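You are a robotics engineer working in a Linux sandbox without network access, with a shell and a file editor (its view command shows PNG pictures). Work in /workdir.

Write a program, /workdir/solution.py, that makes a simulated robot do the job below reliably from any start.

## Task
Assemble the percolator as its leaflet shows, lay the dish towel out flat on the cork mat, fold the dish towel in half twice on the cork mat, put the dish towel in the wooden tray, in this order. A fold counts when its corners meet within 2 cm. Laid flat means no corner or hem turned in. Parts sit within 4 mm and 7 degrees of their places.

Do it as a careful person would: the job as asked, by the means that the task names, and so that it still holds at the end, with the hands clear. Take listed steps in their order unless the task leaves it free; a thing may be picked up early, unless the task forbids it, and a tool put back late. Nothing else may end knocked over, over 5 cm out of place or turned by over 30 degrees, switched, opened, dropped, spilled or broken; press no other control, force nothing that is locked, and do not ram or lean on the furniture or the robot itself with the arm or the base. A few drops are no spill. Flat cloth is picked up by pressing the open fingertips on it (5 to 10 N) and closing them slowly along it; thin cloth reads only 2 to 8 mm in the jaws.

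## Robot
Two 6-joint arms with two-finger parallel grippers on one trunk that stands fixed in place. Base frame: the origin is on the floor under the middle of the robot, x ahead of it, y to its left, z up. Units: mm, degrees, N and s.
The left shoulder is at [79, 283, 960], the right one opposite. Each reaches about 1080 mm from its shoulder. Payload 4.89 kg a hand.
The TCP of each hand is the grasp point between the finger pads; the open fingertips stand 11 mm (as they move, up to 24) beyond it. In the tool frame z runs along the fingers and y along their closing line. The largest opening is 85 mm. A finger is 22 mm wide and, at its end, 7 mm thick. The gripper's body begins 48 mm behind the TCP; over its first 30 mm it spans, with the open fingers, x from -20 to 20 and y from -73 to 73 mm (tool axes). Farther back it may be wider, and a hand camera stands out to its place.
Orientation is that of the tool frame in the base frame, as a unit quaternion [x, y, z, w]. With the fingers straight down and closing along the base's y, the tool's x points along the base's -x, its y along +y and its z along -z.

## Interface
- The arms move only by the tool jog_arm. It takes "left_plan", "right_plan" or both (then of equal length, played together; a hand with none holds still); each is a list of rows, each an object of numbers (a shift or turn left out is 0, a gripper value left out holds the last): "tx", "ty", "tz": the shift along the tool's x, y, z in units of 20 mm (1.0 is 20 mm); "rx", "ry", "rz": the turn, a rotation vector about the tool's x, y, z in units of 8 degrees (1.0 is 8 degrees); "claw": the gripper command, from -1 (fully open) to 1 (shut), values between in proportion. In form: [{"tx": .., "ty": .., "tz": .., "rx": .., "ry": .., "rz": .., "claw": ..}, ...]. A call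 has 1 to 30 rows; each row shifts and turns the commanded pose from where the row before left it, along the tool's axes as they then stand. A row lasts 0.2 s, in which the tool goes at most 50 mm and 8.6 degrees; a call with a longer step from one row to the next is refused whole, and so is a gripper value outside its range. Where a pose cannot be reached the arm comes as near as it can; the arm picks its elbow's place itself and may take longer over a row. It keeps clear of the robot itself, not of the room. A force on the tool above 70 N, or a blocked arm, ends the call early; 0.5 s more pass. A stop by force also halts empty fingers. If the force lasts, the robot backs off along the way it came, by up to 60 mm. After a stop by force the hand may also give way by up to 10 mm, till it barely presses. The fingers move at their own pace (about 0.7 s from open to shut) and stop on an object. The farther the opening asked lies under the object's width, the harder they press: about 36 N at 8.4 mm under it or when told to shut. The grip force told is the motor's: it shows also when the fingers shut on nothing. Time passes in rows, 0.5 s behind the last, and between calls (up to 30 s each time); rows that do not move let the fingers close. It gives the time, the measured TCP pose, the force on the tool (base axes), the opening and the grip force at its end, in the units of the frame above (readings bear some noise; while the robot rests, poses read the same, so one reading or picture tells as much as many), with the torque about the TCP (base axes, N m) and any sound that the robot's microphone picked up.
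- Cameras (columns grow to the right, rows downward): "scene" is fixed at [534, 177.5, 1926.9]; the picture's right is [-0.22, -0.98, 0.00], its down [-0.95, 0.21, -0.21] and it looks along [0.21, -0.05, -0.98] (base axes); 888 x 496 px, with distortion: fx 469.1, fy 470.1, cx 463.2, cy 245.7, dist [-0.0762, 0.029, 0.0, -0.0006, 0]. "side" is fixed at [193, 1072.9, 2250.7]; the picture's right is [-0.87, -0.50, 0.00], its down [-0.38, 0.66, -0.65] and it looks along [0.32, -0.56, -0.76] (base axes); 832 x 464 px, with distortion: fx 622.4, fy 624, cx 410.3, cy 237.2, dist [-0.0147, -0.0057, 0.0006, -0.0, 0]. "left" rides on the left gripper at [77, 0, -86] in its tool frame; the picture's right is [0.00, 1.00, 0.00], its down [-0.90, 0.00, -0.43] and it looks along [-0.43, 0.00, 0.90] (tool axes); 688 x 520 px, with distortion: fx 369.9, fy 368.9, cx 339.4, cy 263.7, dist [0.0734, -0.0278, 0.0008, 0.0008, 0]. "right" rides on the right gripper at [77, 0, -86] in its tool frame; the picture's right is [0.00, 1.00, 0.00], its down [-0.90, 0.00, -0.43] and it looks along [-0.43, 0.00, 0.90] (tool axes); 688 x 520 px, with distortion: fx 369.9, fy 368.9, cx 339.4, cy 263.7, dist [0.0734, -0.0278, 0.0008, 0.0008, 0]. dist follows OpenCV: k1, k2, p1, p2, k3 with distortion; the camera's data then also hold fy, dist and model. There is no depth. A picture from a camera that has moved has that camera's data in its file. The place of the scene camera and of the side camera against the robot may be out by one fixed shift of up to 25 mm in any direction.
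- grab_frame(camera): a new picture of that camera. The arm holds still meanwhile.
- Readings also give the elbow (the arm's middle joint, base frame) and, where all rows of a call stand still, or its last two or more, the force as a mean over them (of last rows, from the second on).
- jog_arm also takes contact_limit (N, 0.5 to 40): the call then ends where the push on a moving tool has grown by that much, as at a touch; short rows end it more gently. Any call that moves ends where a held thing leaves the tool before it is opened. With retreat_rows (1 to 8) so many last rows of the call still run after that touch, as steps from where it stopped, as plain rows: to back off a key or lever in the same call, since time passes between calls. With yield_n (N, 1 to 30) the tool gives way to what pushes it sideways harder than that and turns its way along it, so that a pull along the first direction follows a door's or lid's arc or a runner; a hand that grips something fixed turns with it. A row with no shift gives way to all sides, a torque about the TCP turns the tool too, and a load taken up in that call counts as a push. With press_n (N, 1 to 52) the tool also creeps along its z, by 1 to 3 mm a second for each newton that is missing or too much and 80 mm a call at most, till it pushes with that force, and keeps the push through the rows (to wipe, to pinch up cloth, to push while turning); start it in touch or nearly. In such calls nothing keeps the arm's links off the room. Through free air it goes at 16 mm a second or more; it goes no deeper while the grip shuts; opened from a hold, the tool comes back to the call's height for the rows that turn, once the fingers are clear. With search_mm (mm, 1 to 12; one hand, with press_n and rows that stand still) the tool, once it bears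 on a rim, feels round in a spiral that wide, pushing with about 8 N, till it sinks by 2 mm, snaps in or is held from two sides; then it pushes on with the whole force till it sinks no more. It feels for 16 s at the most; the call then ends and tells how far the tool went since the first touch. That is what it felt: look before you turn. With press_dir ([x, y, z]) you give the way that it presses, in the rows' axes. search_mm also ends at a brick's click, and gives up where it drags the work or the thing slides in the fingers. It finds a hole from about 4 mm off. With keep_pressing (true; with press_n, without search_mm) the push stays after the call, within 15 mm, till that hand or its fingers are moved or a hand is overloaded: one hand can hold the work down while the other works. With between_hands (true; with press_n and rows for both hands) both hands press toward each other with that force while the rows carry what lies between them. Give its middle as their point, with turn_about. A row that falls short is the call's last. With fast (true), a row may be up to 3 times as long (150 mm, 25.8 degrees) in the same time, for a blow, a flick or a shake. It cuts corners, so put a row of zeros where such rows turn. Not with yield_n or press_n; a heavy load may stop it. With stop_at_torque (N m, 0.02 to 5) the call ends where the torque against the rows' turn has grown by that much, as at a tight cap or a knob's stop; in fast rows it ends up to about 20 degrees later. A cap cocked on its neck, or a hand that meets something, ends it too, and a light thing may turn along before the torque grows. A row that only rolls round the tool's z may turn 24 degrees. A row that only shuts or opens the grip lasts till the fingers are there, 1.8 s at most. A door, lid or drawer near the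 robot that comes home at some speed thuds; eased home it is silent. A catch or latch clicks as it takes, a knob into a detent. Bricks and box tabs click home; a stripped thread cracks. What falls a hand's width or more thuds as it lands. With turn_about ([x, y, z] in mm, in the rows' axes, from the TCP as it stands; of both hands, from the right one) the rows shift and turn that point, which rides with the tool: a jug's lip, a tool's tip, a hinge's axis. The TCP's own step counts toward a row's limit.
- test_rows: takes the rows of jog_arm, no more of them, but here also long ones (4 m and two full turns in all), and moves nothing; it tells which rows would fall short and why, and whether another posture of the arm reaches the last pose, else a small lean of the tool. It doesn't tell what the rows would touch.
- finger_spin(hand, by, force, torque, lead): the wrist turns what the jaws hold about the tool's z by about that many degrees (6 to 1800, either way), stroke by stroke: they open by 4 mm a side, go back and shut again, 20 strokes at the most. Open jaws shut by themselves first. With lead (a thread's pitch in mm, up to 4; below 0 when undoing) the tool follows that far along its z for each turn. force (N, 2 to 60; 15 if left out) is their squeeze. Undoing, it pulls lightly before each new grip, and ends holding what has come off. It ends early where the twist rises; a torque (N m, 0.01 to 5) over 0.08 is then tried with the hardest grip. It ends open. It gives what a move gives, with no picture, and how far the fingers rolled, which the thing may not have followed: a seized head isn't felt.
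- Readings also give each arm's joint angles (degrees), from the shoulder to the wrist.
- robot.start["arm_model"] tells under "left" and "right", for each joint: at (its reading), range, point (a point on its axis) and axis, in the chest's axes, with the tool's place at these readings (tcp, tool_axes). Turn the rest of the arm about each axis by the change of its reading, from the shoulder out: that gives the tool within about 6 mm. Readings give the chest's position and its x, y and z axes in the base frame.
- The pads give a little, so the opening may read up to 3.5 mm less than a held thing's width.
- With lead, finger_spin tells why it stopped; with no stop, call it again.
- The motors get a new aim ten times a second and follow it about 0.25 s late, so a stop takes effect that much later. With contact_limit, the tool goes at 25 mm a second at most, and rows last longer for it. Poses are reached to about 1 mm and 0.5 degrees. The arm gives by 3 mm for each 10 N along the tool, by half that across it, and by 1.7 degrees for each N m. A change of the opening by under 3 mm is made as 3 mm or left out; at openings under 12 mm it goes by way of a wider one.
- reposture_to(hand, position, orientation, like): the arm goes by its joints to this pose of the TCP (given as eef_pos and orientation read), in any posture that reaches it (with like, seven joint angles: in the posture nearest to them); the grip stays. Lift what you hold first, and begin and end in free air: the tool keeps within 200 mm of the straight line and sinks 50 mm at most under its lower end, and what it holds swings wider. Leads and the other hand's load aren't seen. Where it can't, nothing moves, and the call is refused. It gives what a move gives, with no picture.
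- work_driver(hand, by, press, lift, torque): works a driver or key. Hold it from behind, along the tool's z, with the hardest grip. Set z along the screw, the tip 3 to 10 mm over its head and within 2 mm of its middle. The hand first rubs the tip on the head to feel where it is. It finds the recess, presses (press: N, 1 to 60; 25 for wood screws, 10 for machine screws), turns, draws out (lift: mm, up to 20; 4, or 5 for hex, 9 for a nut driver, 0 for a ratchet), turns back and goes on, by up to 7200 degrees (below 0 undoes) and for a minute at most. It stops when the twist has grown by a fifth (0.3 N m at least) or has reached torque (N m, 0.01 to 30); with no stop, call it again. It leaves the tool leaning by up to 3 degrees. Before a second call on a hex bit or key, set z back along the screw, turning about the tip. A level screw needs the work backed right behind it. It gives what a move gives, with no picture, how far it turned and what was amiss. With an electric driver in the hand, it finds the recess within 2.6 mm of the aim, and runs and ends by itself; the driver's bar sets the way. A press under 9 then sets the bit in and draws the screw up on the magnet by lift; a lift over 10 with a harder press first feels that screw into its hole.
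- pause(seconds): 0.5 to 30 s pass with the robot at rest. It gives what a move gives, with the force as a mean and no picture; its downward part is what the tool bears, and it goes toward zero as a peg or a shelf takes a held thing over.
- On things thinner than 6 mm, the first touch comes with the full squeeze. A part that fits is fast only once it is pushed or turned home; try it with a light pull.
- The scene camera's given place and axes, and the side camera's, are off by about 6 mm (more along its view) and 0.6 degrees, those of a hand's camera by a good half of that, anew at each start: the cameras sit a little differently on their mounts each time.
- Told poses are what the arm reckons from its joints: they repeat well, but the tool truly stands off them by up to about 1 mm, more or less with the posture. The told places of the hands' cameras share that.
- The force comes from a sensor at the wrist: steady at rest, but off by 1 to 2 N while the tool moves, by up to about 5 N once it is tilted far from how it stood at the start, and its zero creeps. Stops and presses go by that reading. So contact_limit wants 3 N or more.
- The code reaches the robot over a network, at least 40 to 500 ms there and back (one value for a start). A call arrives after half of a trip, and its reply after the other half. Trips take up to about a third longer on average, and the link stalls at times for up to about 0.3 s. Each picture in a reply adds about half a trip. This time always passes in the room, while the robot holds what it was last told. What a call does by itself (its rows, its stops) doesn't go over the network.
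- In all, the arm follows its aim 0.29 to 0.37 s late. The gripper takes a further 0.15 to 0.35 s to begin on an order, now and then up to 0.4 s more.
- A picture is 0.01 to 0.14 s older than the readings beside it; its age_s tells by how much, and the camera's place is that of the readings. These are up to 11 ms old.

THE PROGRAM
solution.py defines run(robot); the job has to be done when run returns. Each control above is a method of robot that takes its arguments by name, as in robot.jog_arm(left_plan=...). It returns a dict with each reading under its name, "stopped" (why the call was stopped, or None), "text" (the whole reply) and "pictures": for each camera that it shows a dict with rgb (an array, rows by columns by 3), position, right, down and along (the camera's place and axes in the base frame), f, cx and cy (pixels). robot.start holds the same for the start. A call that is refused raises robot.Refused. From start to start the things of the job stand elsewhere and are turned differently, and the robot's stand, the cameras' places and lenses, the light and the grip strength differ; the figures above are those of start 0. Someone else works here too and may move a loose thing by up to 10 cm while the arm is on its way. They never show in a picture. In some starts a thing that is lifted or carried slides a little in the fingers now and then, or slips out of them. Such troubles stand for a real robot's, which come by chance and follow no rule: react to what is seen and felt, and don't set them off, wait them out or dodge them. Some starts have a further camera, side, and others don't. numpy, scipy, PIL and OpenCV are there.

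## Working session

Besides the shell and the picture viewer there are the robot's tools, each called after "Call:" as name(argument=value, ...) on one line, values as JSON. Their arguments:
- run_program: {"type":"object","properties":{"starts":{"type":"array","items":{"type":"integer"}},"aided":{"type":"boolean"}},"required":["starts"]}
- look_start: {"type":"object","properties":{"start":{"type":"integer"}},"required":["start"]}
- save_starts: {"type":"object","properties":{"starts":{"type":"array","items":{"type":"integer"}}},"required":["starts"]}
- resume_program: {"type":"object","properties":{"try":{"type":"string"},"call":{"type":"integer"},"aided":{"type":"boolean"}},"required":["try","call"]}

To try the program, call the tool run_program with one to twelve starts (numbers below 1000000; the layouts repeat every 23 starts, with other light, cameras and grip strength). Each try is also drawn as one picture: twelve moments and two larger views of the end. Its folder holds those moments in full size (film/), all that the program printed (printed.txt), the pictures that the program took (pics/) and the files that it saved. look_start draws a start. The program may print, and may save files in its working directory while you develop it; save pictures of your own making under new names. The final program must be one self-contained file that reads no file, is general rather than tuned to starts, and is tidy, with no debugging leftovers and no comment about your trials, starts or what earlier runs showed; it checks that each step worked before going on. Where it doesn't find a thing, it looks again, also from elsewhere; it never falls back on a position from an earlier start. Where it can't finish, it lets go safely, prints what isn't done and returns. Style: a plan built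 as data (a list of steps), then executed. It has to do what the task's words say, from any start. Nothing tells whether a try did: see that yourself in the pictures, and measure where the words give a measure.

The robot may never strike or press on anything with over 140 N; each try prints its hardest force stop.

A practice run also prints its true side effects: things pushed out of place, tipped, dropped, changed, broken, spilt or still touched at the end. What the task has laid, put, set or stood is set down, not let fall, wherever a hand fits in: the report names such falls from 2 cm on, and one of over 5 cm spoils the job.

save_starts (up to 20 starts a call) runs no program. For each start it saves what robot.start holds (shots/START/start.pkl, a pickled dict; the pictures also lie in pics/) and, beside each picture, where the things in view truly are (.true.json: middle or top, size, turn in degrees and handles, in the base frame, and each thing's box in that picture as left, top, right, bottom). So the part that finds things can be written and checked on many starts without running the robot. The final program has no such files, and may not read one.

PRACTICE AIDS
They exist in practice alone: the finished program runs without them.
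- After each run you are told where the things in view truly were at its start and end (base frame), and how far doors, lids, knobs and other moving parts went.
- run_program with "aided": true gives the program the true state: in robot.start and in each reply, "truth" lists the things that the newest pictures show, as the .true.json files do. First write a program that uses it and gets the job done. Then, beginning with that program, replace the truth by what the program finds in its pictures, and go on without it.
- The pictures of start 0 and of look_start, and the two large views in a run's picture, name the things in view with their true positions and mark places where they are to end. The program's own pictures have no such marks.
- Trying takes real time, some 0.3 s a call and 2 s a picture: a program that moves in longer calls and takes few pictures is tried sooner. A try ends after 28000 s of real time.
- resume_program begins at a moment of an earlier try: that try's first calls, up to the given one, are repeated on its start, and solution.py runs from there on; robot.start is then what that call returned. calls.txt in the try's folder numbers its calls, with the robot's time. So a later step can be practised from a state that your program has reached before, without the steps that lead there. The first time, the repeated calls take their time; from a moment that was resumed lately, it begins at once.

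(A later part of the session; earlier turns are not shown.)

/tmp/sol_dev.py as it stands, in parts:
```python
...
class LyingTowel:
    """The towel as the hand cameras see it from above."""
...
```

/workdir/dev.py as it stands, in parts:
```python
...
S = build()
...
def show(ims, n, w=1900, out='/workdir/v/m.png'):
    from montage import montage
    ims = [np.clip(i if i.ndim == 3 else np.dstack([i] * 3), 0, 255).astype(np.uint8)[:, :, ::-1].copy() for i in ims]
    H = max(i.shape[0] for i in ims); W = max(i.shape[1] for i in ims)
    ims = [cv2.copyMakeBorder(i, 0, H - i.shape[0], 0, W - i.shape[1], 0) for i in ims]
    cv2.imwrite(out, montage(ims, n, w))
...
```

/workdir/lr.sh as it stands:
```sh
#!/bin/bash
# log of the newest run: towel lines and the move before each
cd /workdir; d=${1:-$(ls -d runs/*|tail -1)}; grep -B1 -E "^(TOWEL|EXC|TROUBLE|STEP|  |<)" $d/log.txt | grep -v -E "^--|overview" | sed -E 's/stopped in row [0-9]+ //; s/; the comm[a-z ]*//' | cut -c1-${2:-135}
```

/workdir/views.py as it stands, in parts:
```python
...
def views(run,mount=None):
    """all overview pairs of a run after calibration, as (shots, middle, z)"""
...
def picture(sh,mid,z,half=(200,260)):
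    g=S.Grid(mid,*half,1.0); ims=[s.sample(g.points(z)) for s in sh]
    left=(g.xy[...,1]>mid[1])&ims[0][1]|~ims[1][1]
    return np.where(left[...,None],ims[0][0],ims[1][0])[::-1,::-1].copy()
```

Call:
resume_program(try="017_start13", call=81, aided=true)

```text
start 13: the program ran to its end; ended at 238 s after 29 calls; force stops 0; side effects: none; picture: runs/034_start13/film.png
truly, at the start (base frame, mm): coffee pot middle [922.0, 369.0, 797.0], turned -37.0 degrees; pump stem middle [682.0, 469.0, 804.0], turned -139.0 degrees; coffee basket middle [657.0, 360.0, 758.0], turned -56.0 degrees; spreader plate middle [783.0, 362.0, 746.0], turned -99.0 degrees; coffee pot lid middle [814.0, 513.0, 759.0], turned 93.0 degrees; dish towel middle [805.0, 20.0, 765.0], its own corners [[667.0, 53.0, 749.0], [764.0, 37.0, 745.0], [933.0, 13.0, 747.0], [764.0, 4.0, 804.0]], 21% lying open; cork mat top [810.0, -10.0, 744.0], turned -90.0 degrees; wooden tray top [790.0, -433.0, 746.0], turned -90.0 degrees
truly, at the end (base frame, mm): coffee pot middle [922.0, 369.0, 797.0], turned -37.0 degrees; pump stem middle [682.0, 469.0, 804.0], turned -139.0 degrees; coffee basket middle [657.0, 360.0, 758.0], turned -56.0 degrees; spreader plate middle [783.0, 362.0, 746.0], turned -99.0 degrees; coffee pot lid middle [814.0, 513.0, 759.0], turned 93.0 degrees; dish towel middle [802.0, -58.0, 753.0], its own corners [[992.0, -130.0, 746.0], [712.0, -212.0, 745.0], [825.0, 75.0, 745.0], [751.0, 42.0, 753.0]], 49% lying open; cork mat top [810.0, -10.0, 744.0], turned -90.0 degrees; wooden tray top [790.0, -433.0, 746.0], turned -90.0 degrees; wooden tray middle [790.0, -433.0, 757.0], turned -90.0 degrees
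```

```bash
cd /workdir; ./lr.sh; cat > tv.py <<'E'
from views import *
import sys
run=sys.argv[1]; ims=[]
for n,sh,mid,z in views(run):
    try: seen=S.LyingTowel(sh,mid,z); c=seen.middle
    except S.Trouble: c=mid
    im=picture(sh,c,z,(200,280)); cv2.putText(im,f'{run[-7:]} {n}',(5,20),0,.7,(255,255,0),2); ims.append(im)
show(ims,min(len(ims),int(sys.argv[2]) if len(sys.argv)>2 else 4),1800)
E
python3 tv.py $(ls runs | tail -1)
```

```text
TOWEL view [[916,-264,745],[649,-251,745],[659,155,747],[932,126,745]] 0.95 762.0 spread 492
  seen [788.9 -53.4] b87 409x290 flaw 15 area 0.93 True
  MISS start 9.4 [-12.1 -10.1]
TOWEL view [[961,-160,745],[679,-208,745],[835,46,745],[753,32,755]] 0.44 797.0 spread 298
  seen [799.  -80.6] b-90 251x244 flaw 85 area 0.43 True
  MISS stroke4 24.2 [-167.9  174.2]
 . pinch r117 t215  l[901,-167,771] w1.9 r[761,-183,1091] w84.9
TOWEL pinched [[958,-169,746],[689,-210,745],[836,46,745],[753,32,755]] 0.43 798.0 spread 295
TOWEL view [[978,-144,746],[711,-215,745],[835,48,745],[753,31,755]] 0.43 796.0 spread 291
  seen [805.5 -75.5] b-80 241x240 flaw 76 area 0.41 True
  MISS nip 39.7 [-163.6   46. ]
TOWEL view [[992,-130,746],[712,-212,745],[825,75,745],[751,42,753]] 0.49 789.0 spread 308
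  seen [819.4 -61.2] b12 264x256 flaw 89 area 0.48 True
  MISS stroke8 2.7 [-226.6  182.2]
```

View /workdir/v/m.png

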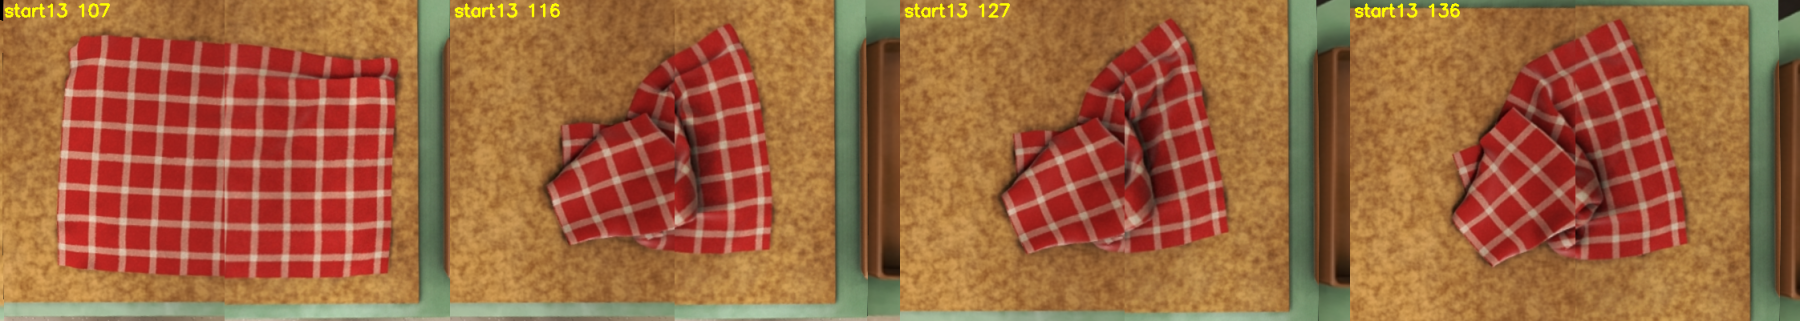

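```bash
cd /workdir && ls && wc -l p/*.py && cat mk.sh && cat p/00_head.py p/01_note.py p/10_shot.py
```

```text
dev.py
dev_run_towel.py
lg.sh
lr.sh
mk.sh
mock.py
mock2.py
mont_runs.py
montage.py
mp.py
ov.py
p
p_v17
pdev.py
pics
pl.sh
queue.txt
runs
shots
show_truth.py
solution.py
src
start0
sumlog.py
t_corner.py
t_fit.py
t_flat.py
t_part.py
t_tip.py
t_zoom.py
tools.py
tv.py
v
views.py
x
   69 p/00_head.py
   39 p/01_note.py
  246 p/10_shot.py
  176 p/20_towel_sight.py
   41 p/25_part_sight.py
  160 p/30_arms.py
   83 p/40_table.py
  230 p/45_percolator.py
  455 p/50_towel.py
 1499 total
#!/bin/bash
cd /workdir; cat p/*.py $1 > solution.py; python3 -m pyflakes solution.py 2>/dev/null; python3 -c "import ast;ast.parse(open('solution.py').read())"; wc -l solution.py
"""Assembles the percolator, then spreads the dish towel, folds it twice and puts it in the tray.

All lengths are in mm and all angles in degrees, in the robot's base frame.
"""
from dataclasses import dataclass
from itertools import combinations, permutations

import cv2
import numpy as np
from scipy import ndimage
from scipy.optimize import least_squares
from scipy.spatial.transform import Rotation

SIDE = {"left": 1, "right": -1}
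OTHER = {"left": "right", "right": "left"}
UP = np.array([0.0, 0.0, 1.0])


class Trouble(Exception):
    """A step did not come out as it should."""


# ---------------------------------------------------------------- geometry

def unit(v):
    v = np.asarray(v, float)
    return v / np.linalg.norm(v)


def heading(angle):
    """The level unit vector at this angle from the base's x."""
    return np.array([np.cos(np.radians(angle)), np.sin(np.radians(angle)), 0.0])


def angle_of(v):
    return float(np.degrees(np.arctan2(v[1], v[0])))


def wrap(angle, period=360):
    return (angle + period / 2) % period - period / 2


def at(point, z):
    return np.array([point[0], point[1], z], float)


def gap(a, b):
    """The distance of two points as seen from above."""
    return float(np.hypot(a[0] - b[0], a[1] - b[1]))


def turn(axis, angle):
    return Rotation.from_rotvec(unit(axis) * angle, degrees=True).as_matrix()


def down(yaw=0.0):
    """Fingers straight down; at yaw 0 they close along y and the camera is on the robot's side."""
    return turn(UP, yaw) @ np.diag([-1.0, 1.0, -1.0])


def lean(frame, toward, angle):
    """The tool frame tipped so that the wrist moves toward this bearing."""
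    return turn(np.cross(UP, heading(toward)), angle) @ frame


def ahead(yaw, tilt):
    """Fingers raised by tilt from straight down toward the bearing yaw, the camera under them."""
    return lean(down(yaw), yaw + 180, tilt)



def note(*a):
    import sys
    if 'dev' in sys.modules: print(*a)
    else:
        with np.printoptions(precision=1, suppress=True, linewidth=250), open('log.txt', 'a') as f: print(*a, file=f)


def note_state(arms):
    import time, inspect
    L = arms.state
    who = [f.function for f in inspect.stack(0)[2:12] if f.function not in ('move', 'jog')][0]
    note(' .', who, 'r%.0f' % (time.time() - note_state.t0), 't%.0f' % L['time_s'], (L['stopped'] or '')[:70],
         *[f"{h[0]}{np.round(L[h+'_eef_pos']).astype(int).tolist()} w{L[h+'_width']}".replace(', ', ',') for h in SIDE])
import time as _t
note_state.t0 = _t.time()


def note_towel(arms, tag):
    for t in arms.state.get('truth', []):
        if t['name'] == 'dish towel':
            C = np.array(t['own_corners']); far = max(np.linalg.norm(a - b) for a in C for b in C)
            note('TOWEL', tag, str(C.astype(int).tolist()).replace(', ', ','), t['lies_open'], t['top_z'], 'spread %.0f' % far)
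            return C
    note('TOWEL', tag, 'no truth')

import random
RND = random.SystemRandom()
V = {}


def note_parts(arms, part, tag):
    out = []
    for t in arms.state.get('truth', []):
        if t['name'] == part.name: out.append(f"{np.round(t['centre']).astype(int).tolist()} tilt {t['tilt']} z {t['foot_top_z'][0]:.0f}")
    for t in arms.state.get('truth', []):
        if t['name'] == 'coffee pot': out.append('pot %s' % np.round(np.array(t['centre'][:2]) - 11.5 * heading(t['yaw'])[:2], 1).tolist())
    note('PART', part.name, tag, *out)

# ---------------------------------------------------------------- pictures

CAMERA_PLACE = np.array([77.0, 0.0, -86.0])
CAMERA_AXIS = np.array([-0.431, 0.0, 0.902])
CAMERA_FRAME = np.stack([[0.0, 1.0, 0.0], np.cross(CAMERA_AXIS, [0, 1, 0]), CAMERA_AXIS], axis=1)


def viewpoint(target, frame, distance):
    """The tool pose that has the target in the middle of the hand camera's picture."""
    return np.asarray(target, float) - frame @ (CAMERA_PLACE + distance * CAMERA_AXIS), frame


class Grid:
    """A level raster about a middle: rows run along x, columns along y."""

    def __init__(self, middle, half_x, half_y, step):
        self.step = step
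        self.origin = np.array([middle[0] - half_x, middle[1] - half_y], float)
        self.shape = (int(2 * half_x / step) + 1, int(2 * half_y / step) + 1)
        self.xy = self.place(np.stack(np.indices(self.shape), axis=-1))

    def place(self, cell):
        return self.origin + np.asarray(cell, float) * self.step

    def cell(self, point):
        return (np.asarray(point, float)[..., :2] - self.origin) / self.step

    def points(self, z):
        return np.dstack([self.xy, np.full(self.shape, float(z))])

    def read(self, layer, points):
        cells = np.moveaxis(self.cell(points), -1, 0)
        return ndimage.map_coordinates(layer.astype(np.float32), cells, order=1)

    def disc(self, radius):
        size = 2 * max(1, int(round(radius / self.step))) + 1
        return cv2.getStructuringElement(cv2.MORPH_ELLIPSE, (size, size))


class Shot:
    """A hand camera's picture; mount is that camera's measured turn (degrees) and shift (mm)."""

    def __init__(self, picture, hand, opening, mount):
        self.hand, self.mount = hand, mount
        self.rgb = np.asarray(picture["rgb"], np.float32)
        self.told_place = np.array(picture["position"], float)
        axes = np.stack([picture[name] for name in ("right", "down", "along")], axis=1)
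        self.told_frame = Rotation.from_matrix(axes).as_matrix()
        self.focal = np.array([picture["f"], picture.get("fy", picture["f"])], float)
        self.middle = np.array([picture["cx"], picture["cy"]], float)
        self.distortion = np.array(picture.get("dist", np.zeros(5)), float)
        self.tool_frame = self.told_frame @ CAMERA_FRAME.T
        self.tool_place = self.told_place - self.tool_frame @ CAMERA_PLACE
        self.free = self.clear_of_fingers(opening)

    def pose(self, mount=None):
        mount = self.mount if mount is None else mount
        frame = self.told_frame @ Rotation.from_rotvec(mount[:3], degrees=True).as_matrix()
        return self.told_place + self.told_frame @ mount[3:], frame

    def project(self, points):
        place, frame = self.pose()
        local = (np.asarray(points, float) - place) @ frame
        depth = np.maximum(local[..., 2], 1e-3)
        x, y = np.clip(local[..., 0] / depth, -1.5, 1.5), np.clip(local[..., 1] / depth, -1.5, 1.5)
        k1, k2, p1, p2, k3 = self.distortion
        r = x * x + y * y
        radial = 1 + r * (k1 + r * (k2 + r * k3))
        bent = np.stack([x * radial + 2 * p1 * x * y + p2 * (r + 2 * x * x),
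                         y * radial + 2 * p2 * x * y + p1 * (r + 2 * y * y)], axis=-1)
        return self.middle + self.focal * bent

    def rays(self, pixels):
        """The base-frame directions in which these pixels (column, row) look."""
        bent = (np.asarray(pixels, float).reshape(-1, 1, 2) - self.middle) / self.focal
        flat = cv2.undistortPoints(bent, np.eye(3), self.distortion).reshape(-1, 2)
        rays = np.column_stack([flat, np.ones(len(flat))]) @ self.pose()[1].T
        return rays / np.linalg.norm(rays, axis=1, keepdims=True)

    def clear_of_fingers(self, opening):
        """Marks the pixels that the hand's own fingers leave free."""
        free = np.ones(self.rgb.shape[:2], np.uint8)
        inner, tip = opening / 2 - 3, 28 - 13 * (opening / 85) ** 2
        for sign in (1, -1):
            for corners in ([(inner, tip), (inner + 16, tip), (inner + 23, -22), (inner, -22)],
                            [(inner, -20), (inner + 31, -20), (66, -70), (inner / 3, -70)]):
                box = np.array([[x, sign * y, z] for y, z in corners for x in (-15, 15)])
                pixels = self.project(self.tool_place + box @ self.tool_frame.T)
                cv2.fillConvexPoly(free, cv2.convexHull(pixels.astype(np.int32)), 0)
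        return free

    def sample(self, points, fingers_too=False):
        """The colours at a 2D array of points, and which of them are in view."""
        pixels = self.project(points).astype(np.float32)
        colours = cv2.remap(self.rgb, pixels, None, cv2.INTER_LINEAR)
        return colours, cv2.remap(self.free | fingers_too, pixels, None, cv2.INTER_NEAREST) > 0


def tints(colours):
    """Log red/green and log green/blue: shade cancels out and a colour cast only shifts them."""
    logs = np.log(colours + 6)
    return logs[..., 0] - logs[..., 1], logs[..., 1] - logs[..., 2]


def cork_tints(shot):
    """The tints of the brown surfaces in a picture, to which all colours are referred."""
    red, yellow = tints(cv2.blur(shot.rgb, (5, 5)))
    brown = (shot.free > 0) & (yellow > 0.4) & (red > 0.12) & (red < 0.7)
    if brown.sum() < 1500:
        return 0.37, 0.61
    return float(np.median(red[brown])), float(np.median(yellow[brown]))


class Layers:
    """A picture as seen from straight above, true to scale at one height."""

    def __init__(self, shot, grid, z):
        self.colours, self.seen = shot.sample(grid.points(z))
        red, yellow = tints(cv2.GaussianBlur(self.colours, (0, 0), 0.9 / grid.step))
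        cork_red, cork_yellow = cork_tints(shot)
        self.red, self.yellow = red - cork_red, yellow - cork_yellow
        self.brown = self.seen & (self.yellow > -0.22) & (np.abs(self.red) < 0.28)
        self.green = self.seen & (self.red < -0.36) & (self.yellow > -0.55)
        self.grey = np.log(self.colours.mean(axis=2) + 6)


def mosaic(shots, grid, z):
    """Layers of several pictures joined: each place is taken from the steepest view of it."""
    views = [Layers(shot, grid, z) for shot in shots]
    offs = []
    for shot, view in zip(shots, views):
        inside = cv2.erode(view.seen.astype(np.uint8), grid.disc(3)) > 0
        place = shot.pose()[0]
        offs.append(np.where(inside, np.linalg.norm(grid.xy - place[:2], axis=2) / (place[2] - z), np.inf))
    best, joined = np.argmin(offs, axis=0), views[0]
    for name in ("red", "yellow", "brown", "green", "grey"):
        setattr(joined, name, np.choose(best, [getattr(view, name) for view in views]))
    joined.seen = np.isfinite(np.min(offs, axis=0))
    for mask in (joined.brown, joined.green):
        mask &= joined.seen
    return joined


def peak(score):
    """The place of a score map's maximum, to a fraction of a cell; None if it lies on the border."""
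    i, j = np.unravel_index(np.argmax(score), score.shape)
    if i in (0, score.shape[0] - 1) or j in (0, score.shape[1] - 1):
        return None
    lines = (score[i - 1:i + 2, j], score[i, j - 1:j + 2])
    return np.array([i, j]) + [0.5 * (a - c) / min(a - 2 * b + c, -1e-9) for a, b, c in lines]


# ---------------------------------------------------------------- camera calibration

def grain(shot, grid, z):
    """The cork's grain from above, and where the picture shows cork."""
    view = Layers(shot, grid, z)
    fine, coarse = (cv2.GaussianBlur(view.grey, (0, 0), s / grid.step) for s in (max(1.0, grid.step), 6))
    return fine - coarse, cv2.erode(view.brown.astype(np.uint8), grid.disc(6)) > 0


def cork_height(first, second, middle):
    """How well the cork's grain agrees in two pictures of one camera at best, and at which height."""
    grid = Grid(middle, 300, 420, 2.0)
    best = (0.0, 0.0)
    for z in np.arange(620.0, 880.0, 5.0):
        (a, a_ok), (b, b_ok) = grain(first, grid, z), grain(second, grid, z)
        both = a_ok & b_ok
        if both.sum() > 3000:
            best = max(best, (float(np.corrcoef(a[both], b[both])[0, 1]), z))
    return best


def match_grain(shots, grid, z, reach):
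    """Places on the cork that two pictures share, as (picture, picture, ray, ray) in camera axes."""
    half, search = int(20 / grid.step), int(reach / grid.step)
    views = [grain(shot, grid, z) for shot in shots]
    whole = [cv2.erode(ok.astype(np.uint8), np.ones((2 * half + 1,) * 2, np.uint8)) > 0 for _, ok in views]
    matches = []
    for a, b in combinations(range(len(shots)), 2):
        found = []
        for i in range(half + search, grid.shape[0] - half - search, 2 * half):
            for j in range(half + search, grid.shape[1] - half - search, 2 * half):
                if whole[a][i, j] and whole[b][i, j]:
                    patch = views[a][0][i - half:i + half + 1, j - half:j + half + 1]
                    wide = half + search
                    area = views[b][0][i - wide:i + wide + 1, j - wide:j + wide + 1]
                    score = cv2.matchTemplate(area, patch, cv2.TM_CCOEFF_NORMED)
                    place = peak(score)
                    if place is not None and score.max() > 0.65:
                        found.append([grid.place([i, j]), grid.place(np.add([i, j], place - search))])
        if len(found) >= 4:
            ends = np.concatenate([found, np.full((len(found), 2, 1), z)], axis=2)
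            rays = [(ends[:, k] - shots[n].pose()[0]) @ shots[n].pose()[1] for k, n in enumerate((a, b))]
            matches.append((shots[a], shots[b], *rays))
    return matches


def calibrate(shots, mounts, middle, z):
    """Fits both hand cameras' mounts (in place) and the mat's height to the cork's grain."""
    grid = Grid(middle, 230, 310, 0.8)

    def on_cork(shot, rays, values):
        place, frame = shot.pose(values[:6] if shot.hand == "left" else values[6:12])
        rays = rays @ frame.T
        return place[:2] + rays[:, :2] * (values[12] - place[2]) / rays[:, 2:]

    def misfit(values, matches):
        apart = [(on_cork(a, rays_a, values) - on_cork(b, rays_b, values)).ravel()
                 for a, b, rays_a, rays_b in matches]
        return np.concatenate(apart + [values[:12] / np.tile([0.5] * 3 + [4.0] * 3, 2)])

    for reach in (16, 4):
        matches = match_grain(shots, grid, z, reach)
        if sum(len(match[2]) for match in matches) < 40:
            raise Trouble("the hand cameras could not be calibrated on the cork")
        start = np.concatenate([mounts["left"], mounts["right"], [z]])
        fit = least_squares(misfit, start, args=(matches,), loss="soft_l1", f_scale=0.7)
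        mounts["left"][:], mounts["right"][:], z = fit.x[:6], fit.x[6:12], float(fit.x[12])
        note("calibrate", fit.x.round(2), len(fit.fun) // 2, np.percentile(np.abs(fit.fun), [50, 90]).round(2))
    return z


# ---------------------------------------------------------------- mat and tray

def find_rectangle(view, grid, size, inside, outside):
    """The middle and bearing at which a rectangle has 'inside' within its edges and 'outside' round them."""
    evidence = (inside.astype(np.float32) - outside.astype(np.float32))
    reach = int((np.hypot(*size) / 2 + 16) / grid.step)
    padded = cv2.copyMakeBorder(evidence, reach, reach, reach, reach, cv2.BORDER_CONSTANT, value=0)
    offsets = (np.stack(np.indices((2 * reach + 1,) * 2), axis=-1) - reach) * grid.step

    def best_at(angle):
        beyond = np.maximum(np.abs(offsets @ heading(angle)[:2]) - size[0] / 2,
                            np.abs(offsets @ heading(angle + 90)[:2]) - size[1] / 2)
        template = np.clip(-beyond / grid.step, -1, 1) * (np.abs(beyond) < 12)
        score = cv2.matchTemplate(padded, template.astype(np.float32), cv2.TM_CCORR)
        place = peak(score)
        if place is None:
            return 0.0, None, angle
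        return score.max() / np.abs(template).sum(), grid.place(place), angle

    coarse = max((best_at(angle) for angle in np.arange(-45, 46, 3.0)), key=lambda found: found[0])
    return max((best_at(coarse[2] + more) for more in np.arange(-2, 2.1, 0.5)), key=lambda found: found[0])
```

```bash
cd /workdir && cat p/20_towel_sight.py
```

```text
@dataclass
class Rectangle:
    """Something oblong that lies level; length is measured along the bearing."""
    middle: np.ndarray
    bearing: float
    length: float
    width: float

    def beyond(self, points):
        """How far points lie outside the edges (negative inside)."""
        offsets = np.asarray(points, float)[..., :2] - self.middle[:2]
        return np.maximum(np.abs(offsets @ heading(self.bearing)[:2]) - self.length / 2,
                          np.abs(offsets @ heading(self.bearing + 90)[:2]) - self.width / 2)

    def corners(self):
        along, across = heading(self.bearing)[:2] * self.length / 2, heading(self.bearing + 90)[:2] * self.width / 2
        return self.middle[:2] + np.array([along + across, across - along, -along - across, along - across])


# ---------------------------------------------------------------- seeing the towel

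TOWEL_LENGTH, TOWEL_WIDTH = 414.0, 293.0


def largest_patch(mask):
    count, labels, stats, _ = cv2.connectedComponentsWithStats(mask.astype(np.uint8))
    if count < 2:
        return np.zeros(mask.shape, bool)
    return labels == 1 + np.argmax(stats[1:, cv2.CC_STAT_AREA])


def border(mask):
    """The outer border of a mask's one patch, as (row, column) pairs."""
    lines, _ = cv2.findContours(mask.astype(np.uint8), cv2.RETR_EXTERNAL, cv2.CHAIN_APPROX_NONE)
    return max(lines, key=len)[:, 0, ::-1]


@dataclass
class Tip:
    """A jutting corner of the outline: its place, the bearing that halves it and its angle."""
    place: np.ndarray
    inward: float
    angle: float


@dataclass
class Hem:
    """A long hem that lies uncovered: its tips, the way out of the cloth and how clean it looks."""
    tips: tuple
    outward: np.ndarray
    merit: float


class LyingTowel:
    """The towel as the hand cameras see it from above."""

    def __init__(self, shots, middle, z, half=(290, 400)):
        self.grid = grid = Grid(middle, *half, 1.0)
        view = mosaic(shots, grid, z)
        red = cv2.morphologyEx((view.seen & (view.red > 0.4)).astype(np.uint8), cv2.MORPH_OPEN, grid.disc(1))
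        cloth = view.seen & (view.red > -0.3) & ((view.yellow < -0.2) | (view.red > 0.45))
        cloth &= cv2.dilate(red, grid.disc(13)) > 0
        cloth = cv2.morphologyEx(cloth.astype(np.uint8), cv2.MORPH_OPEN, grid.disc(1))
        self.mask = ndimage.binary_fill_holes(largest_patch(cloth))
        self.area = float(self.mask.sum())
        if self.area < 4000:
            raise Trouble("the towel is not in view")
        self.outline = grid.place(border(self.mask))
        self.middle = grid.xy[self.mask].mean(axis=0)
        self.depth = ndimage.distance_transform_edt(self.mask)
        self.whole = bool(view.seen[cv2.dilate(self.mask.astype(np.uint8), grid.disc(4)) > 0].all())
        slope = sum(part * ndimage.gaussian_filter(view.red, 1.5, order=order)
                    for part, order in ((1, (1, 0)), (1j, (0, 1))))
        strength = np.abs(slope) ** 2 * (self.depth > 5)
        weave = strength * np.exp(4j * np.angle(slope))
        self.weave = np.angle(ndimage.gaussian_filter(weave, 12))

    def depth_at(self, points):
        """How far inside the outline these points lie (0 outside)."""
        return self.grid.read(self.depth, points)

    def tips(self):
        line, count = self.outline, len(self.outline)
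        back, ahead_of = (np.roll(line, shift, axis=0) - line for shift in (28, -28))
        back, ahead_of = (np.arctan2(v[:, 1], v[:, 0]) for v in (back, ahead_of))
        opening = np.abs(wrap(np.degrees(ahead_of - back)))
        halving = np.degrees(np.angle(np.exp(1j * back) + np.exp(1j * ahead_of)))
        sharpest = ndimage.minimum_filter1d(opening + 1e-6 * np.arange(count), 41, mode="wrap")
        found = np.nonzero((opening + 1e-6 * np.arange(count) == sharpest) & (opening < 140))[0]
        return [Tip(line[k], halving[k], opening[k]) for k in found
                if self.depth_at([line[k] + 10 * heading(halving[k])[:2]])[0] > 0.5]

    def hems(self):
        """Long hems, the cleanest first: between two corners, with the stripes running along them."""
        found = []
        for tips in permutations(self.tips(), 2):
            a, b = (tip.place for tip in tips)
            length = gap(a, b)
            if not TOWEL_LENGTH - 70 < length < TOWEL_LENGTH + 18:
                continue
            bearing = angle_of(b - a)
            outward = heading(bearing + 90)[:2]
            line = a + np.linspace(0.12, 0.88, 20)[:, None] * (b - a)

            def along_stripes(points):
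                fit = self.grid.read(np.cos(self.weave - 4 * np.radians(bearing)), points)
                return float(np.mean(np.maximum(fit, 0) ** 2 * (self.depth_at(points) > 0)))

            merit = along_stripes(line - 25 * outward) - 0.7 * along_stripes(line + 22 * outward)
            merit -= max(0, TOWEL_LENGTH - 15 - length) / 200
            merit -= sum(max(0, abs(tip.angle - 90) - 12) for tip in tips) / 300
            found.append(Hem(tips, outward, merit))
        return sorted(found, key=lambda hem: -hem.merit)

    def rectangle(self):
        """The rectangle that fits the outline best, its bearing along the longer sides."""
        middle, size, bearing = cv2.minAreaRect(self.outline.astype(np.float32))
        fit = least_squares(lambda v: Rectangle(v[:2], *v[2:]).beyond(self.outline), [*middle, bearing, *size],
                            loss="soft_l1", f_scale=2)
        bearing, length, width = fit.x[2:] + [0, 1, 1]
        if length < width:
            bearing, length, width = bearing + 90, width, length
        return Rectangle(fit.x[:2], wrap(bearing, 180), length, width)

    def corners(self):
        """Where neighbouring sides meet, each side taken as straight over its last 100 mm."""
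        box, found = self.rectangle().corners(), []
        for k, corner in enumerate(box):
            ways = [unit(box[(k + step) % 4] - corner) for step in (1, -1)]
            local = (self.outline - corner) @ np.transpose(ways)
            offsets = []
            for along, across in (local.T, local.T[::-1]):
                side = (along > 12) & (along < 100) & (across < np.minimum(along, 40))
                offsets.append(np.polyfit(along[side], across[side], 1)[1] if side.sum() > 20 else 0.0)
            found.append(corner + offsets[0] * ways[1] + offsets[1] * ways[0])
        return found

    def flaw(self, shape):
        """How far the outline strays from a rectangle, at its worst side or corner."""
        missing = max(np.linalg.norm(self.outline - corner, axis=1).min() for corner in shape.corners())
        return float(max(missing, np.abs(shape.beyond(self.outline)).max()))


def hanging_tip(shot, near):
    """The ray to the lowest point of the towel, which hangs about the upright line through 'near'."""
    red, yellow = tints(cv2.GaussianBlur(shot.rgb, (0, 0), 1.0))
    pale = (shot.free > 0) & (shot.rgb.min(axis=2) > 70) & (np.abs(red - yellow) < 0.2)
    cast_red, cast_yellow = (np.median(t[pale]) if pale.sum() > 2000 else 0.1 for t in (red, yellow))
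    red, yellow = red - cast_red, yellow - cast_yellow
    green = cv2.GaussianBlur(shot.rgb[..., 1], (0, 0), 0.7)
    sliver = green < 0.8 * cv2.morphologyEx(green, cv2.MORPH_CLOSE, np.ones((1, 45)))
    sure = largest_patch(cv2.morphologyEx(((shot.free > 0) & (red > 0.3) & (red - yellow > 0.4)).astype(np.uint8),
                                          cv2.MORPH_CLOSE, np.ones((15, 15))))
    cloth = ((red > 0.17) & (red - yellow > 0.15)) | (sliver & (red > 0.02) & (red - yellow > -0.06))
    cloth &= ndimage.distance_transform_edt(~sure) < 120
    cloth = cv2.morphologyEx(((cloth | sure) & (shot.free > 0)).astype(np.uint8), cv2.MORPH_CLOSE, np.ones((5, 5)))
    cloth = largest_patch(cloth)
    if cloth.sum() < 400:
        return None
    pixels = border(cloth)[:, ::-1]
    place, rays = shot.pose()[0], shot.rays(pixels)
    toward = at(np.asarray(near) - place, 0)
    heights = rays[:, 2] / np.maximum(rays @ unit(toward), 0.1)
    lowest = int(np.argmin(heights))
    column, row = pixels[lowest]
    cut_off = cv2.erode(shot.free, np.ones((9, 9)), borderValue=0)[row, column] == 0
    return None if cut_off else (place, rays[lowest])


def meeting_point(rays):
    """The point nearest to several rays, and its largest distance from one of them."""
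    across = [np.eye(3) - np.outer(way, way) for _, way in rays]
    point = np.linalg.solve(sum(across), sum(m @ place for m, (place, _) in zip(across, rays)))
    return point, max(np.linalg.norm(m @ (point - place)) for m, (place, _) in zip(across, rays))
```

```bash
cd /workdir && cat p/30_arms.py p/40_table.py
```

```text
# ---------------------------------------------------------------- the arms

SHOULDER = {hand: np.array([60.0, 420.0 * side, 960.0]) for hand, side in SIDE.items()}
FINGERTIP = 23.0
FULL_OPENING = 85.0
UPPER_ARM, FOREARM, LONGEST_STRETCH, SHARPEST_BEND = 425.0, 392.0, 804.0, 269.0


def arm_plane(hand, place, frame):
    """For a tool pose: the bearing of the arm's plane, the arm's stretch in it and the wrist's bend."""
    wrist = place - 242 * frame[:, 2] - SHOULDER[hand]
    bearing = angle_of(wrist) + SIDE[hand] * np.degrees(np.arcsin(min(1.0, 133.5 / np.hypot(*wrist[:2]))))
    onward = unit(np.cross(frame[:, 2], heading(bearing + 90)))
    forearm_end = wrist - 100 * onward
    out, up = forearm_end @ heading(bearing), forearm_end[2]
    stretch = np.hypot(out, up)
    elbow = np.arccos(np.clip((stretch ** 2 + FOREARM ** 2 - UPPER_ARM ** 2) / (2 * stretch * FOREARM), -1, 1))
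    return bearing, stretch, np.degrees(np.arctan2(out, up) + elbow + np.arctan2(onward[2], onward @ heading(bearing)))


def within_reach(hand, place, frame):
    """The frame, tipped toward the shoulder as little as the arm's length asks."""
    toward = angle_of(SHOULDER[hand] - place + 242 * frame[:, 2])
    for angle in range(46):
        tipped = lean(frame, toward, angle)
        if arm_plane(hand, place, tipped)[1] <= LONGEST_STRETCH:
            return tipped
    raise Trouble(f"the {hand} hand cannot reach {np.round(place)}")


def by_fingertips(point, frame, opening=0.0):
    """The tool pose that has the fingertips at this point; they draw back as they open."""
    return point - (FINGERTIP - 12 * (opening / FULL_OPENING) ** 3) * frame[:, 2], frame


def pose_values(hand, place, frame):
    """A pose as place, lean and yaw, the yaw counted so that the wrist never rolls through its stop."""
    axis = np.cross(frame[:, 2], UP)
    swing = axis * np.arctan2(np.linalg.norm(axis), -frame[2, 2]) / max(np.linalg.norm(axis), 1e-9)
    yaw = angle_of(-Rotation.from_rotvec(-swing).apply(frame[:, 0]))
    bearing = arm_plane(hand, place, frame)[0]
    return [*place, *swing, bearing + wrap(yaw - bearing)]


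def poses_along(keys, marks):
    """The places and turns at these fractional indices into a list of pose values."""
    values = np.stack([np.interp(marks, np.arange(len(keys)), column) for column in np.transpose(keys)], axis=1)
    yaws = Rotation.from_rotvec(np.outer(np.radians(values[:, 6]), UP))
    return values[:, :3], Rotation.from_rotvec(values[:, 3:6]) * yaws * Rotation.from_matrix(down())


def steps_along(keys, marks):
    """The shifts and turns from each mark to the next, in the tool's axes."""
    places, turns = poses_along(keys, marks)
    back = turns[:-1].inv()
    return back.apply(np.diff(places, axis=0)), (back * turns[1:]).as_rotvec(degrees=True)


def claw(opening):
    return float(np.clip(1 - 2 * opening / FULL_OPENING, -1, 1))


class Arms:
    """Both arms, moved by poses in the base frame."""

    def __init__(self, robot):
        self.robot, self.state = robot, robot.start
        self.mounts = {hand: np.zeros(6) for hand in SIDE}

    def place(self, hand):
        return np.array(self.state[hand + "_eef_pos"], float)

    def frame(self, hand):
        return Rotation.from_quat(self.state[hand + "_orientation"]).as_matrix()

    def opening(self, hand):
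        return float(self.state[hand + "_width"])

    def shifted(self, hand, shift):
        return self.place(hand) + shift, self.frame(hand)

    def look(self, hand):
        picture = self.robot.grab_frame(camera=hand)["pictures"][hand]
        return Shot(picture, hand, self.opening(hand), self.mounts[hand])

    def jog(self, rows, **options):
        """Plays rows for one hand or both; tells whether the robot cut the call short."""
        try:
            self.state = self.robot.jog_arm(**{hand + "_plan": plan for hand, plan in rows.items()}, **options)
        except self.robot.Refused as refusal:
            raise Trouble(f"a move was refused ({refusal})")
        note_state(self)
        return bool(self.state["stopped"])

    def move(self, ways, pace=45.0, ramp=1, rest=0, opening=None, contact=None, press=None, tries=4):
        """Takes each hand through its pose or list of poses, at pace mm a row.

        ramp rows ease the start and the end, and rest rows let things settle. With contact (N)
        the move ends at a touch, and the result tells whether it did. With press (N) the
        fingertips bear on what is under them all the way.
        """
        ways = {hand: way if isinstance(way, list) else [way] for hand, way in ways.items()}
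        keys = {}
        for hand, way in ways.items():
            poses = [(place, within_reach(hand, place, frame)) for place, frame in way]
            keys[hand] = [pose_values(hand, *pose) for pose in [self.shifted(hand, 0)] + poses]
        legs = len(next(iter(keys.values()))) - 1
        fine = np.linspace(0, legs, 20 * legs + 1)
        costs = [np.linalg.norm(part, axis=1) / limit for values in keys.values()
                 for part, limit in zip(steps_along(values, fine), (pace, 8.2))]
        spent = np.concatenate([[0], np.cumsum(np.max(costs, axis=0) + 1e-6)])
        speeds = np.convolve(np.ones(int(np.ceil(spent[-1]))), np.ones(ramp))
        marks = np.interp(np.concatenate([[0], np.cumsum(speeds)]) / speeds.sum() * spent[-1], spent, fine)
        rows = {}
        for hand, values in keys.items():
            shifts, turns = steps_along(values, marks)
            numbers = np.vstack([np.zeros((3 if press else 0, 6)), np.hstack([shifts / 20, turns / 8]), np.zeros((rest, 6))])
            rows[hand] = [dict(zip(("tx", "ty", "tz", "rx", "ry", "rz"), row)) for row in numbers.tolist()]
            if opening is not None:
                rows[hand][0]["claw"] = claw(opening)
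        options = {name: value for name, value in (("contact_limit", contact), ("press_n", press)) if value}
        for first in range(0, len(numbers), 30):
            if self.jog({hand: plan[first:first + 30] for hand, plan in rows.items()}, **options):
                if contact is not None:
                    return True
                if "left the tool" not in self.state["stopped"] or tries == 1:
                    raise Trouble(f"a move was stopped ({self.state['stopped']})")
                places = {hand: poses_along(values, fine)[0] for hand, values in keys.items()}
                off = sum(np.linalg.norm(places[hand] - self.place(hand), axis=1) for hand in keys)
                leg = min(int(fine[np.argmin(off)]), legs - 1)
                rest_of_ways = {hand: way[leg:] for hand, way in ways.items()}
                return self.move(rest_of_ways, pace, ramp, rest, opening, None, press, tries - 1)
        for hand, values in keys.items():
            if np.linalg.norm(self.place(hand) - values[-1][:3]) > 25:
                raise Trouble(f"the {hand} hand fell short of {np.round(values[-1][:3])}")
        return False

    def grip(self, hands, opening):
        self.jog({hand: [{"claw": claw(opening)}] for hand in hands})

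    def pinch(self, hands, force=8):
        """Presses the open fingertips on cloth and shuts them slowly along it."""
        for _ in range(4):
            opening = max(13.0, *(self.opening(hand) for hand in hands))
            stages = [*np.linspace(opening, 13, int(opening / 6))[1:], 0, 0, 0, 0]
            rows = [{"tx": 0.0}] + [{"claw": claw(stage), "tx": 0.002 * (-1) ** k} for k, stage in enumerate(stages)]
            if not self.jog({hand: rows for hand in hands}, press_n=force):
                return

    def smooth_open(self, ways, opening, force=4):
        """Opens the fingers slowly on the cloth, each hand drifting along its way by half that opening."""
        stages = np.linspace(13, opening, int(opening / 6))
        rows = {}
        for hand, way in ways.items():
            shifts = np.outer(np.diff(stages, prepend=2) / 2 / 20, way @ self.frame(hand))
            rows[hand] = [{"claw": claw(stage), **dict(zip(("tx", "ty", "tz"), shift))}
                          for stage, shift in zip(stages, shifts.tolist())] + [{"tx": 0.0}]
        self.jog(rows, **({"press_n": force} if force else {}))


# ---------------------------------------------------------------- the table

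MAT_SIZE, MAT_THICKNESS = (400.0, 560.0), 4.0
TRAY_SIZE, TRAY_RIM, TRAY_FLOOR = (285.0, 225.0), 35.0, 6.0
REACH_MIDDLE = np.array([790.0, 0.0])
LOOK_HEIGHT = 1090.0


def facing(hand, yaw=0.0):
    """Fingers down and closing toward the bearing yaw, the camera on the hand's own side."""
    return down(yaw - 90 * SIDE[hand])


class Table:
    """The work top: its height and the cork mat, measured with the hand cameras."""

    def __init__(self, arms):
        self.arms = arms
        self.mat = self.mat_z = self.front = None

    def overview(self, middle, height=LOOK_HEIGHT):
        """Two pictures from above, one from each side of a middle, as far as the arms reach across."""
        x = np.clip(middle[0] - 20, 600, 840)
        self.arms.move({hand: (np.array([x, side * max(side * middle[1] + 128, -130), height]), facing(hand))
                        for hand, side in SIDE.items()}, rest=2, opening=FULL_OPENING)
        return [self.arms.look(hand) for hand in SIDE]

    def find_mat(self, shots, middle):
        grid = Grid(middle, 330, 480, 2.0)
        view = mosaic(shots, grid, self.mat_z)
        score, middle, bearing = find_rectangle(view, grid, MAT_SIZE, view.brown, view.green)
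        note("mat", round(score, 2), middle, bearing, self.mat_z)
        if score < 0.3:
            raise Trouble("the cork mat is not in view")
        self.mat = Rectangle(middle, bearing, *MAT_SIZE)

    def find_front(self, shots):
        """The table's front edge: where its top ends between the mat and the robot."""
        grid = Grid(self.mat.middle - (MAT_SIZE[0] / 2 + 40, 0), 60, 200, 1.0)
        view = mosaic(shots, grid, self.mat_z - MAT_THICKNESS)
        rise = np.diff(view.green.mean(axis=1))
        row = int(np.argmax(ndimage.uniform_filter1d(rise, 5)))
        if rise[max(row - 4, 0):row + 5].sum() < 0.4:
            raise Trouble("the table's front edge is not in view")
        self.front = grid.place([row + 0.5, 0])[0]
        note("front", self.front)

    def survey(self, attempt):
        """Finds the mat, then calibrates both hand cameras and the mat's height on its grain."""
        middle = REACH_MIDDLE + (0, (0, 120, -120)[attempt % 3])
        shots = self.overview(middle - (40, 0)) + self.overview(middle + (40, 0))
        agreement, self.mat_z = max(cork_height(*shots[k::2], middle) for k in (0, 1))
        note("cork", self.mat_z, agreement)
        if agreement < 0.3:
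            raise Trouble("no cork is in view")
        self.find_mat(shots, middle)
        for yaw, tilt, distance in ((-55, 0, 270), (0, 22, 270), (0, -15, 330), (55, 0, 270)):
            self.arms.move({hand: viewpoint(at(self.mat.middle + (-60, 190 * side), self.mat_z),
                                            ahead(yaw * side, tilt), distance) for hand, side in SIDE.items()}, rest=2)
            shots += [self.arms.look(hand) for hand in SIDE]
        self.mat_z = calibrate(shots, self.arms.mounts, self.mat.middle, self.mat_z)
        self.find_mat(shots, self.mat.middle)
        self.find_front(shots)

    def find_tray(self):
        """The tray beside the mat, seen from straight above it."""
        rim = self.mat_z - MAT_THICKNESS + TRAY_RIM
        middle = self.mat.middle - (20, (MAT_SIZE[1] + TRAY_SIZE[1]) / 2 + 30)
        for shift in ((0, 0), (-60, -80), (60, -80), (0, 0)):
            target = at(middle + shift, rim)
            self.arms.move({"right": viewpoint(target + (25, 0, 0), ahead(0, 18), 380)}, rest=2, opening=FULL_OPENING)
            grid = Grid(target, 260, 260, 2.0)
            view = Layers(self.arms.look("right"), grid, rim)
            wood = view.seen & ~view.green & (view.yellow > -0.3) & (self.mat.beyond(grid.xy) > 8)
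            score, found, bearing = find_rectangle(view, grid, TRAY_SIZE, wood, view.seen & ~wood)
            note("tray", round(score, 2), found, bearing)
            if score > 0.5 and gap(found, target) < 50:
                return Rectangle(found, bearing, *TRAY_SIZE)
            if score > 0.3:
                middle = found - shift
        raise Trouble("the wooden tray was not found")
```

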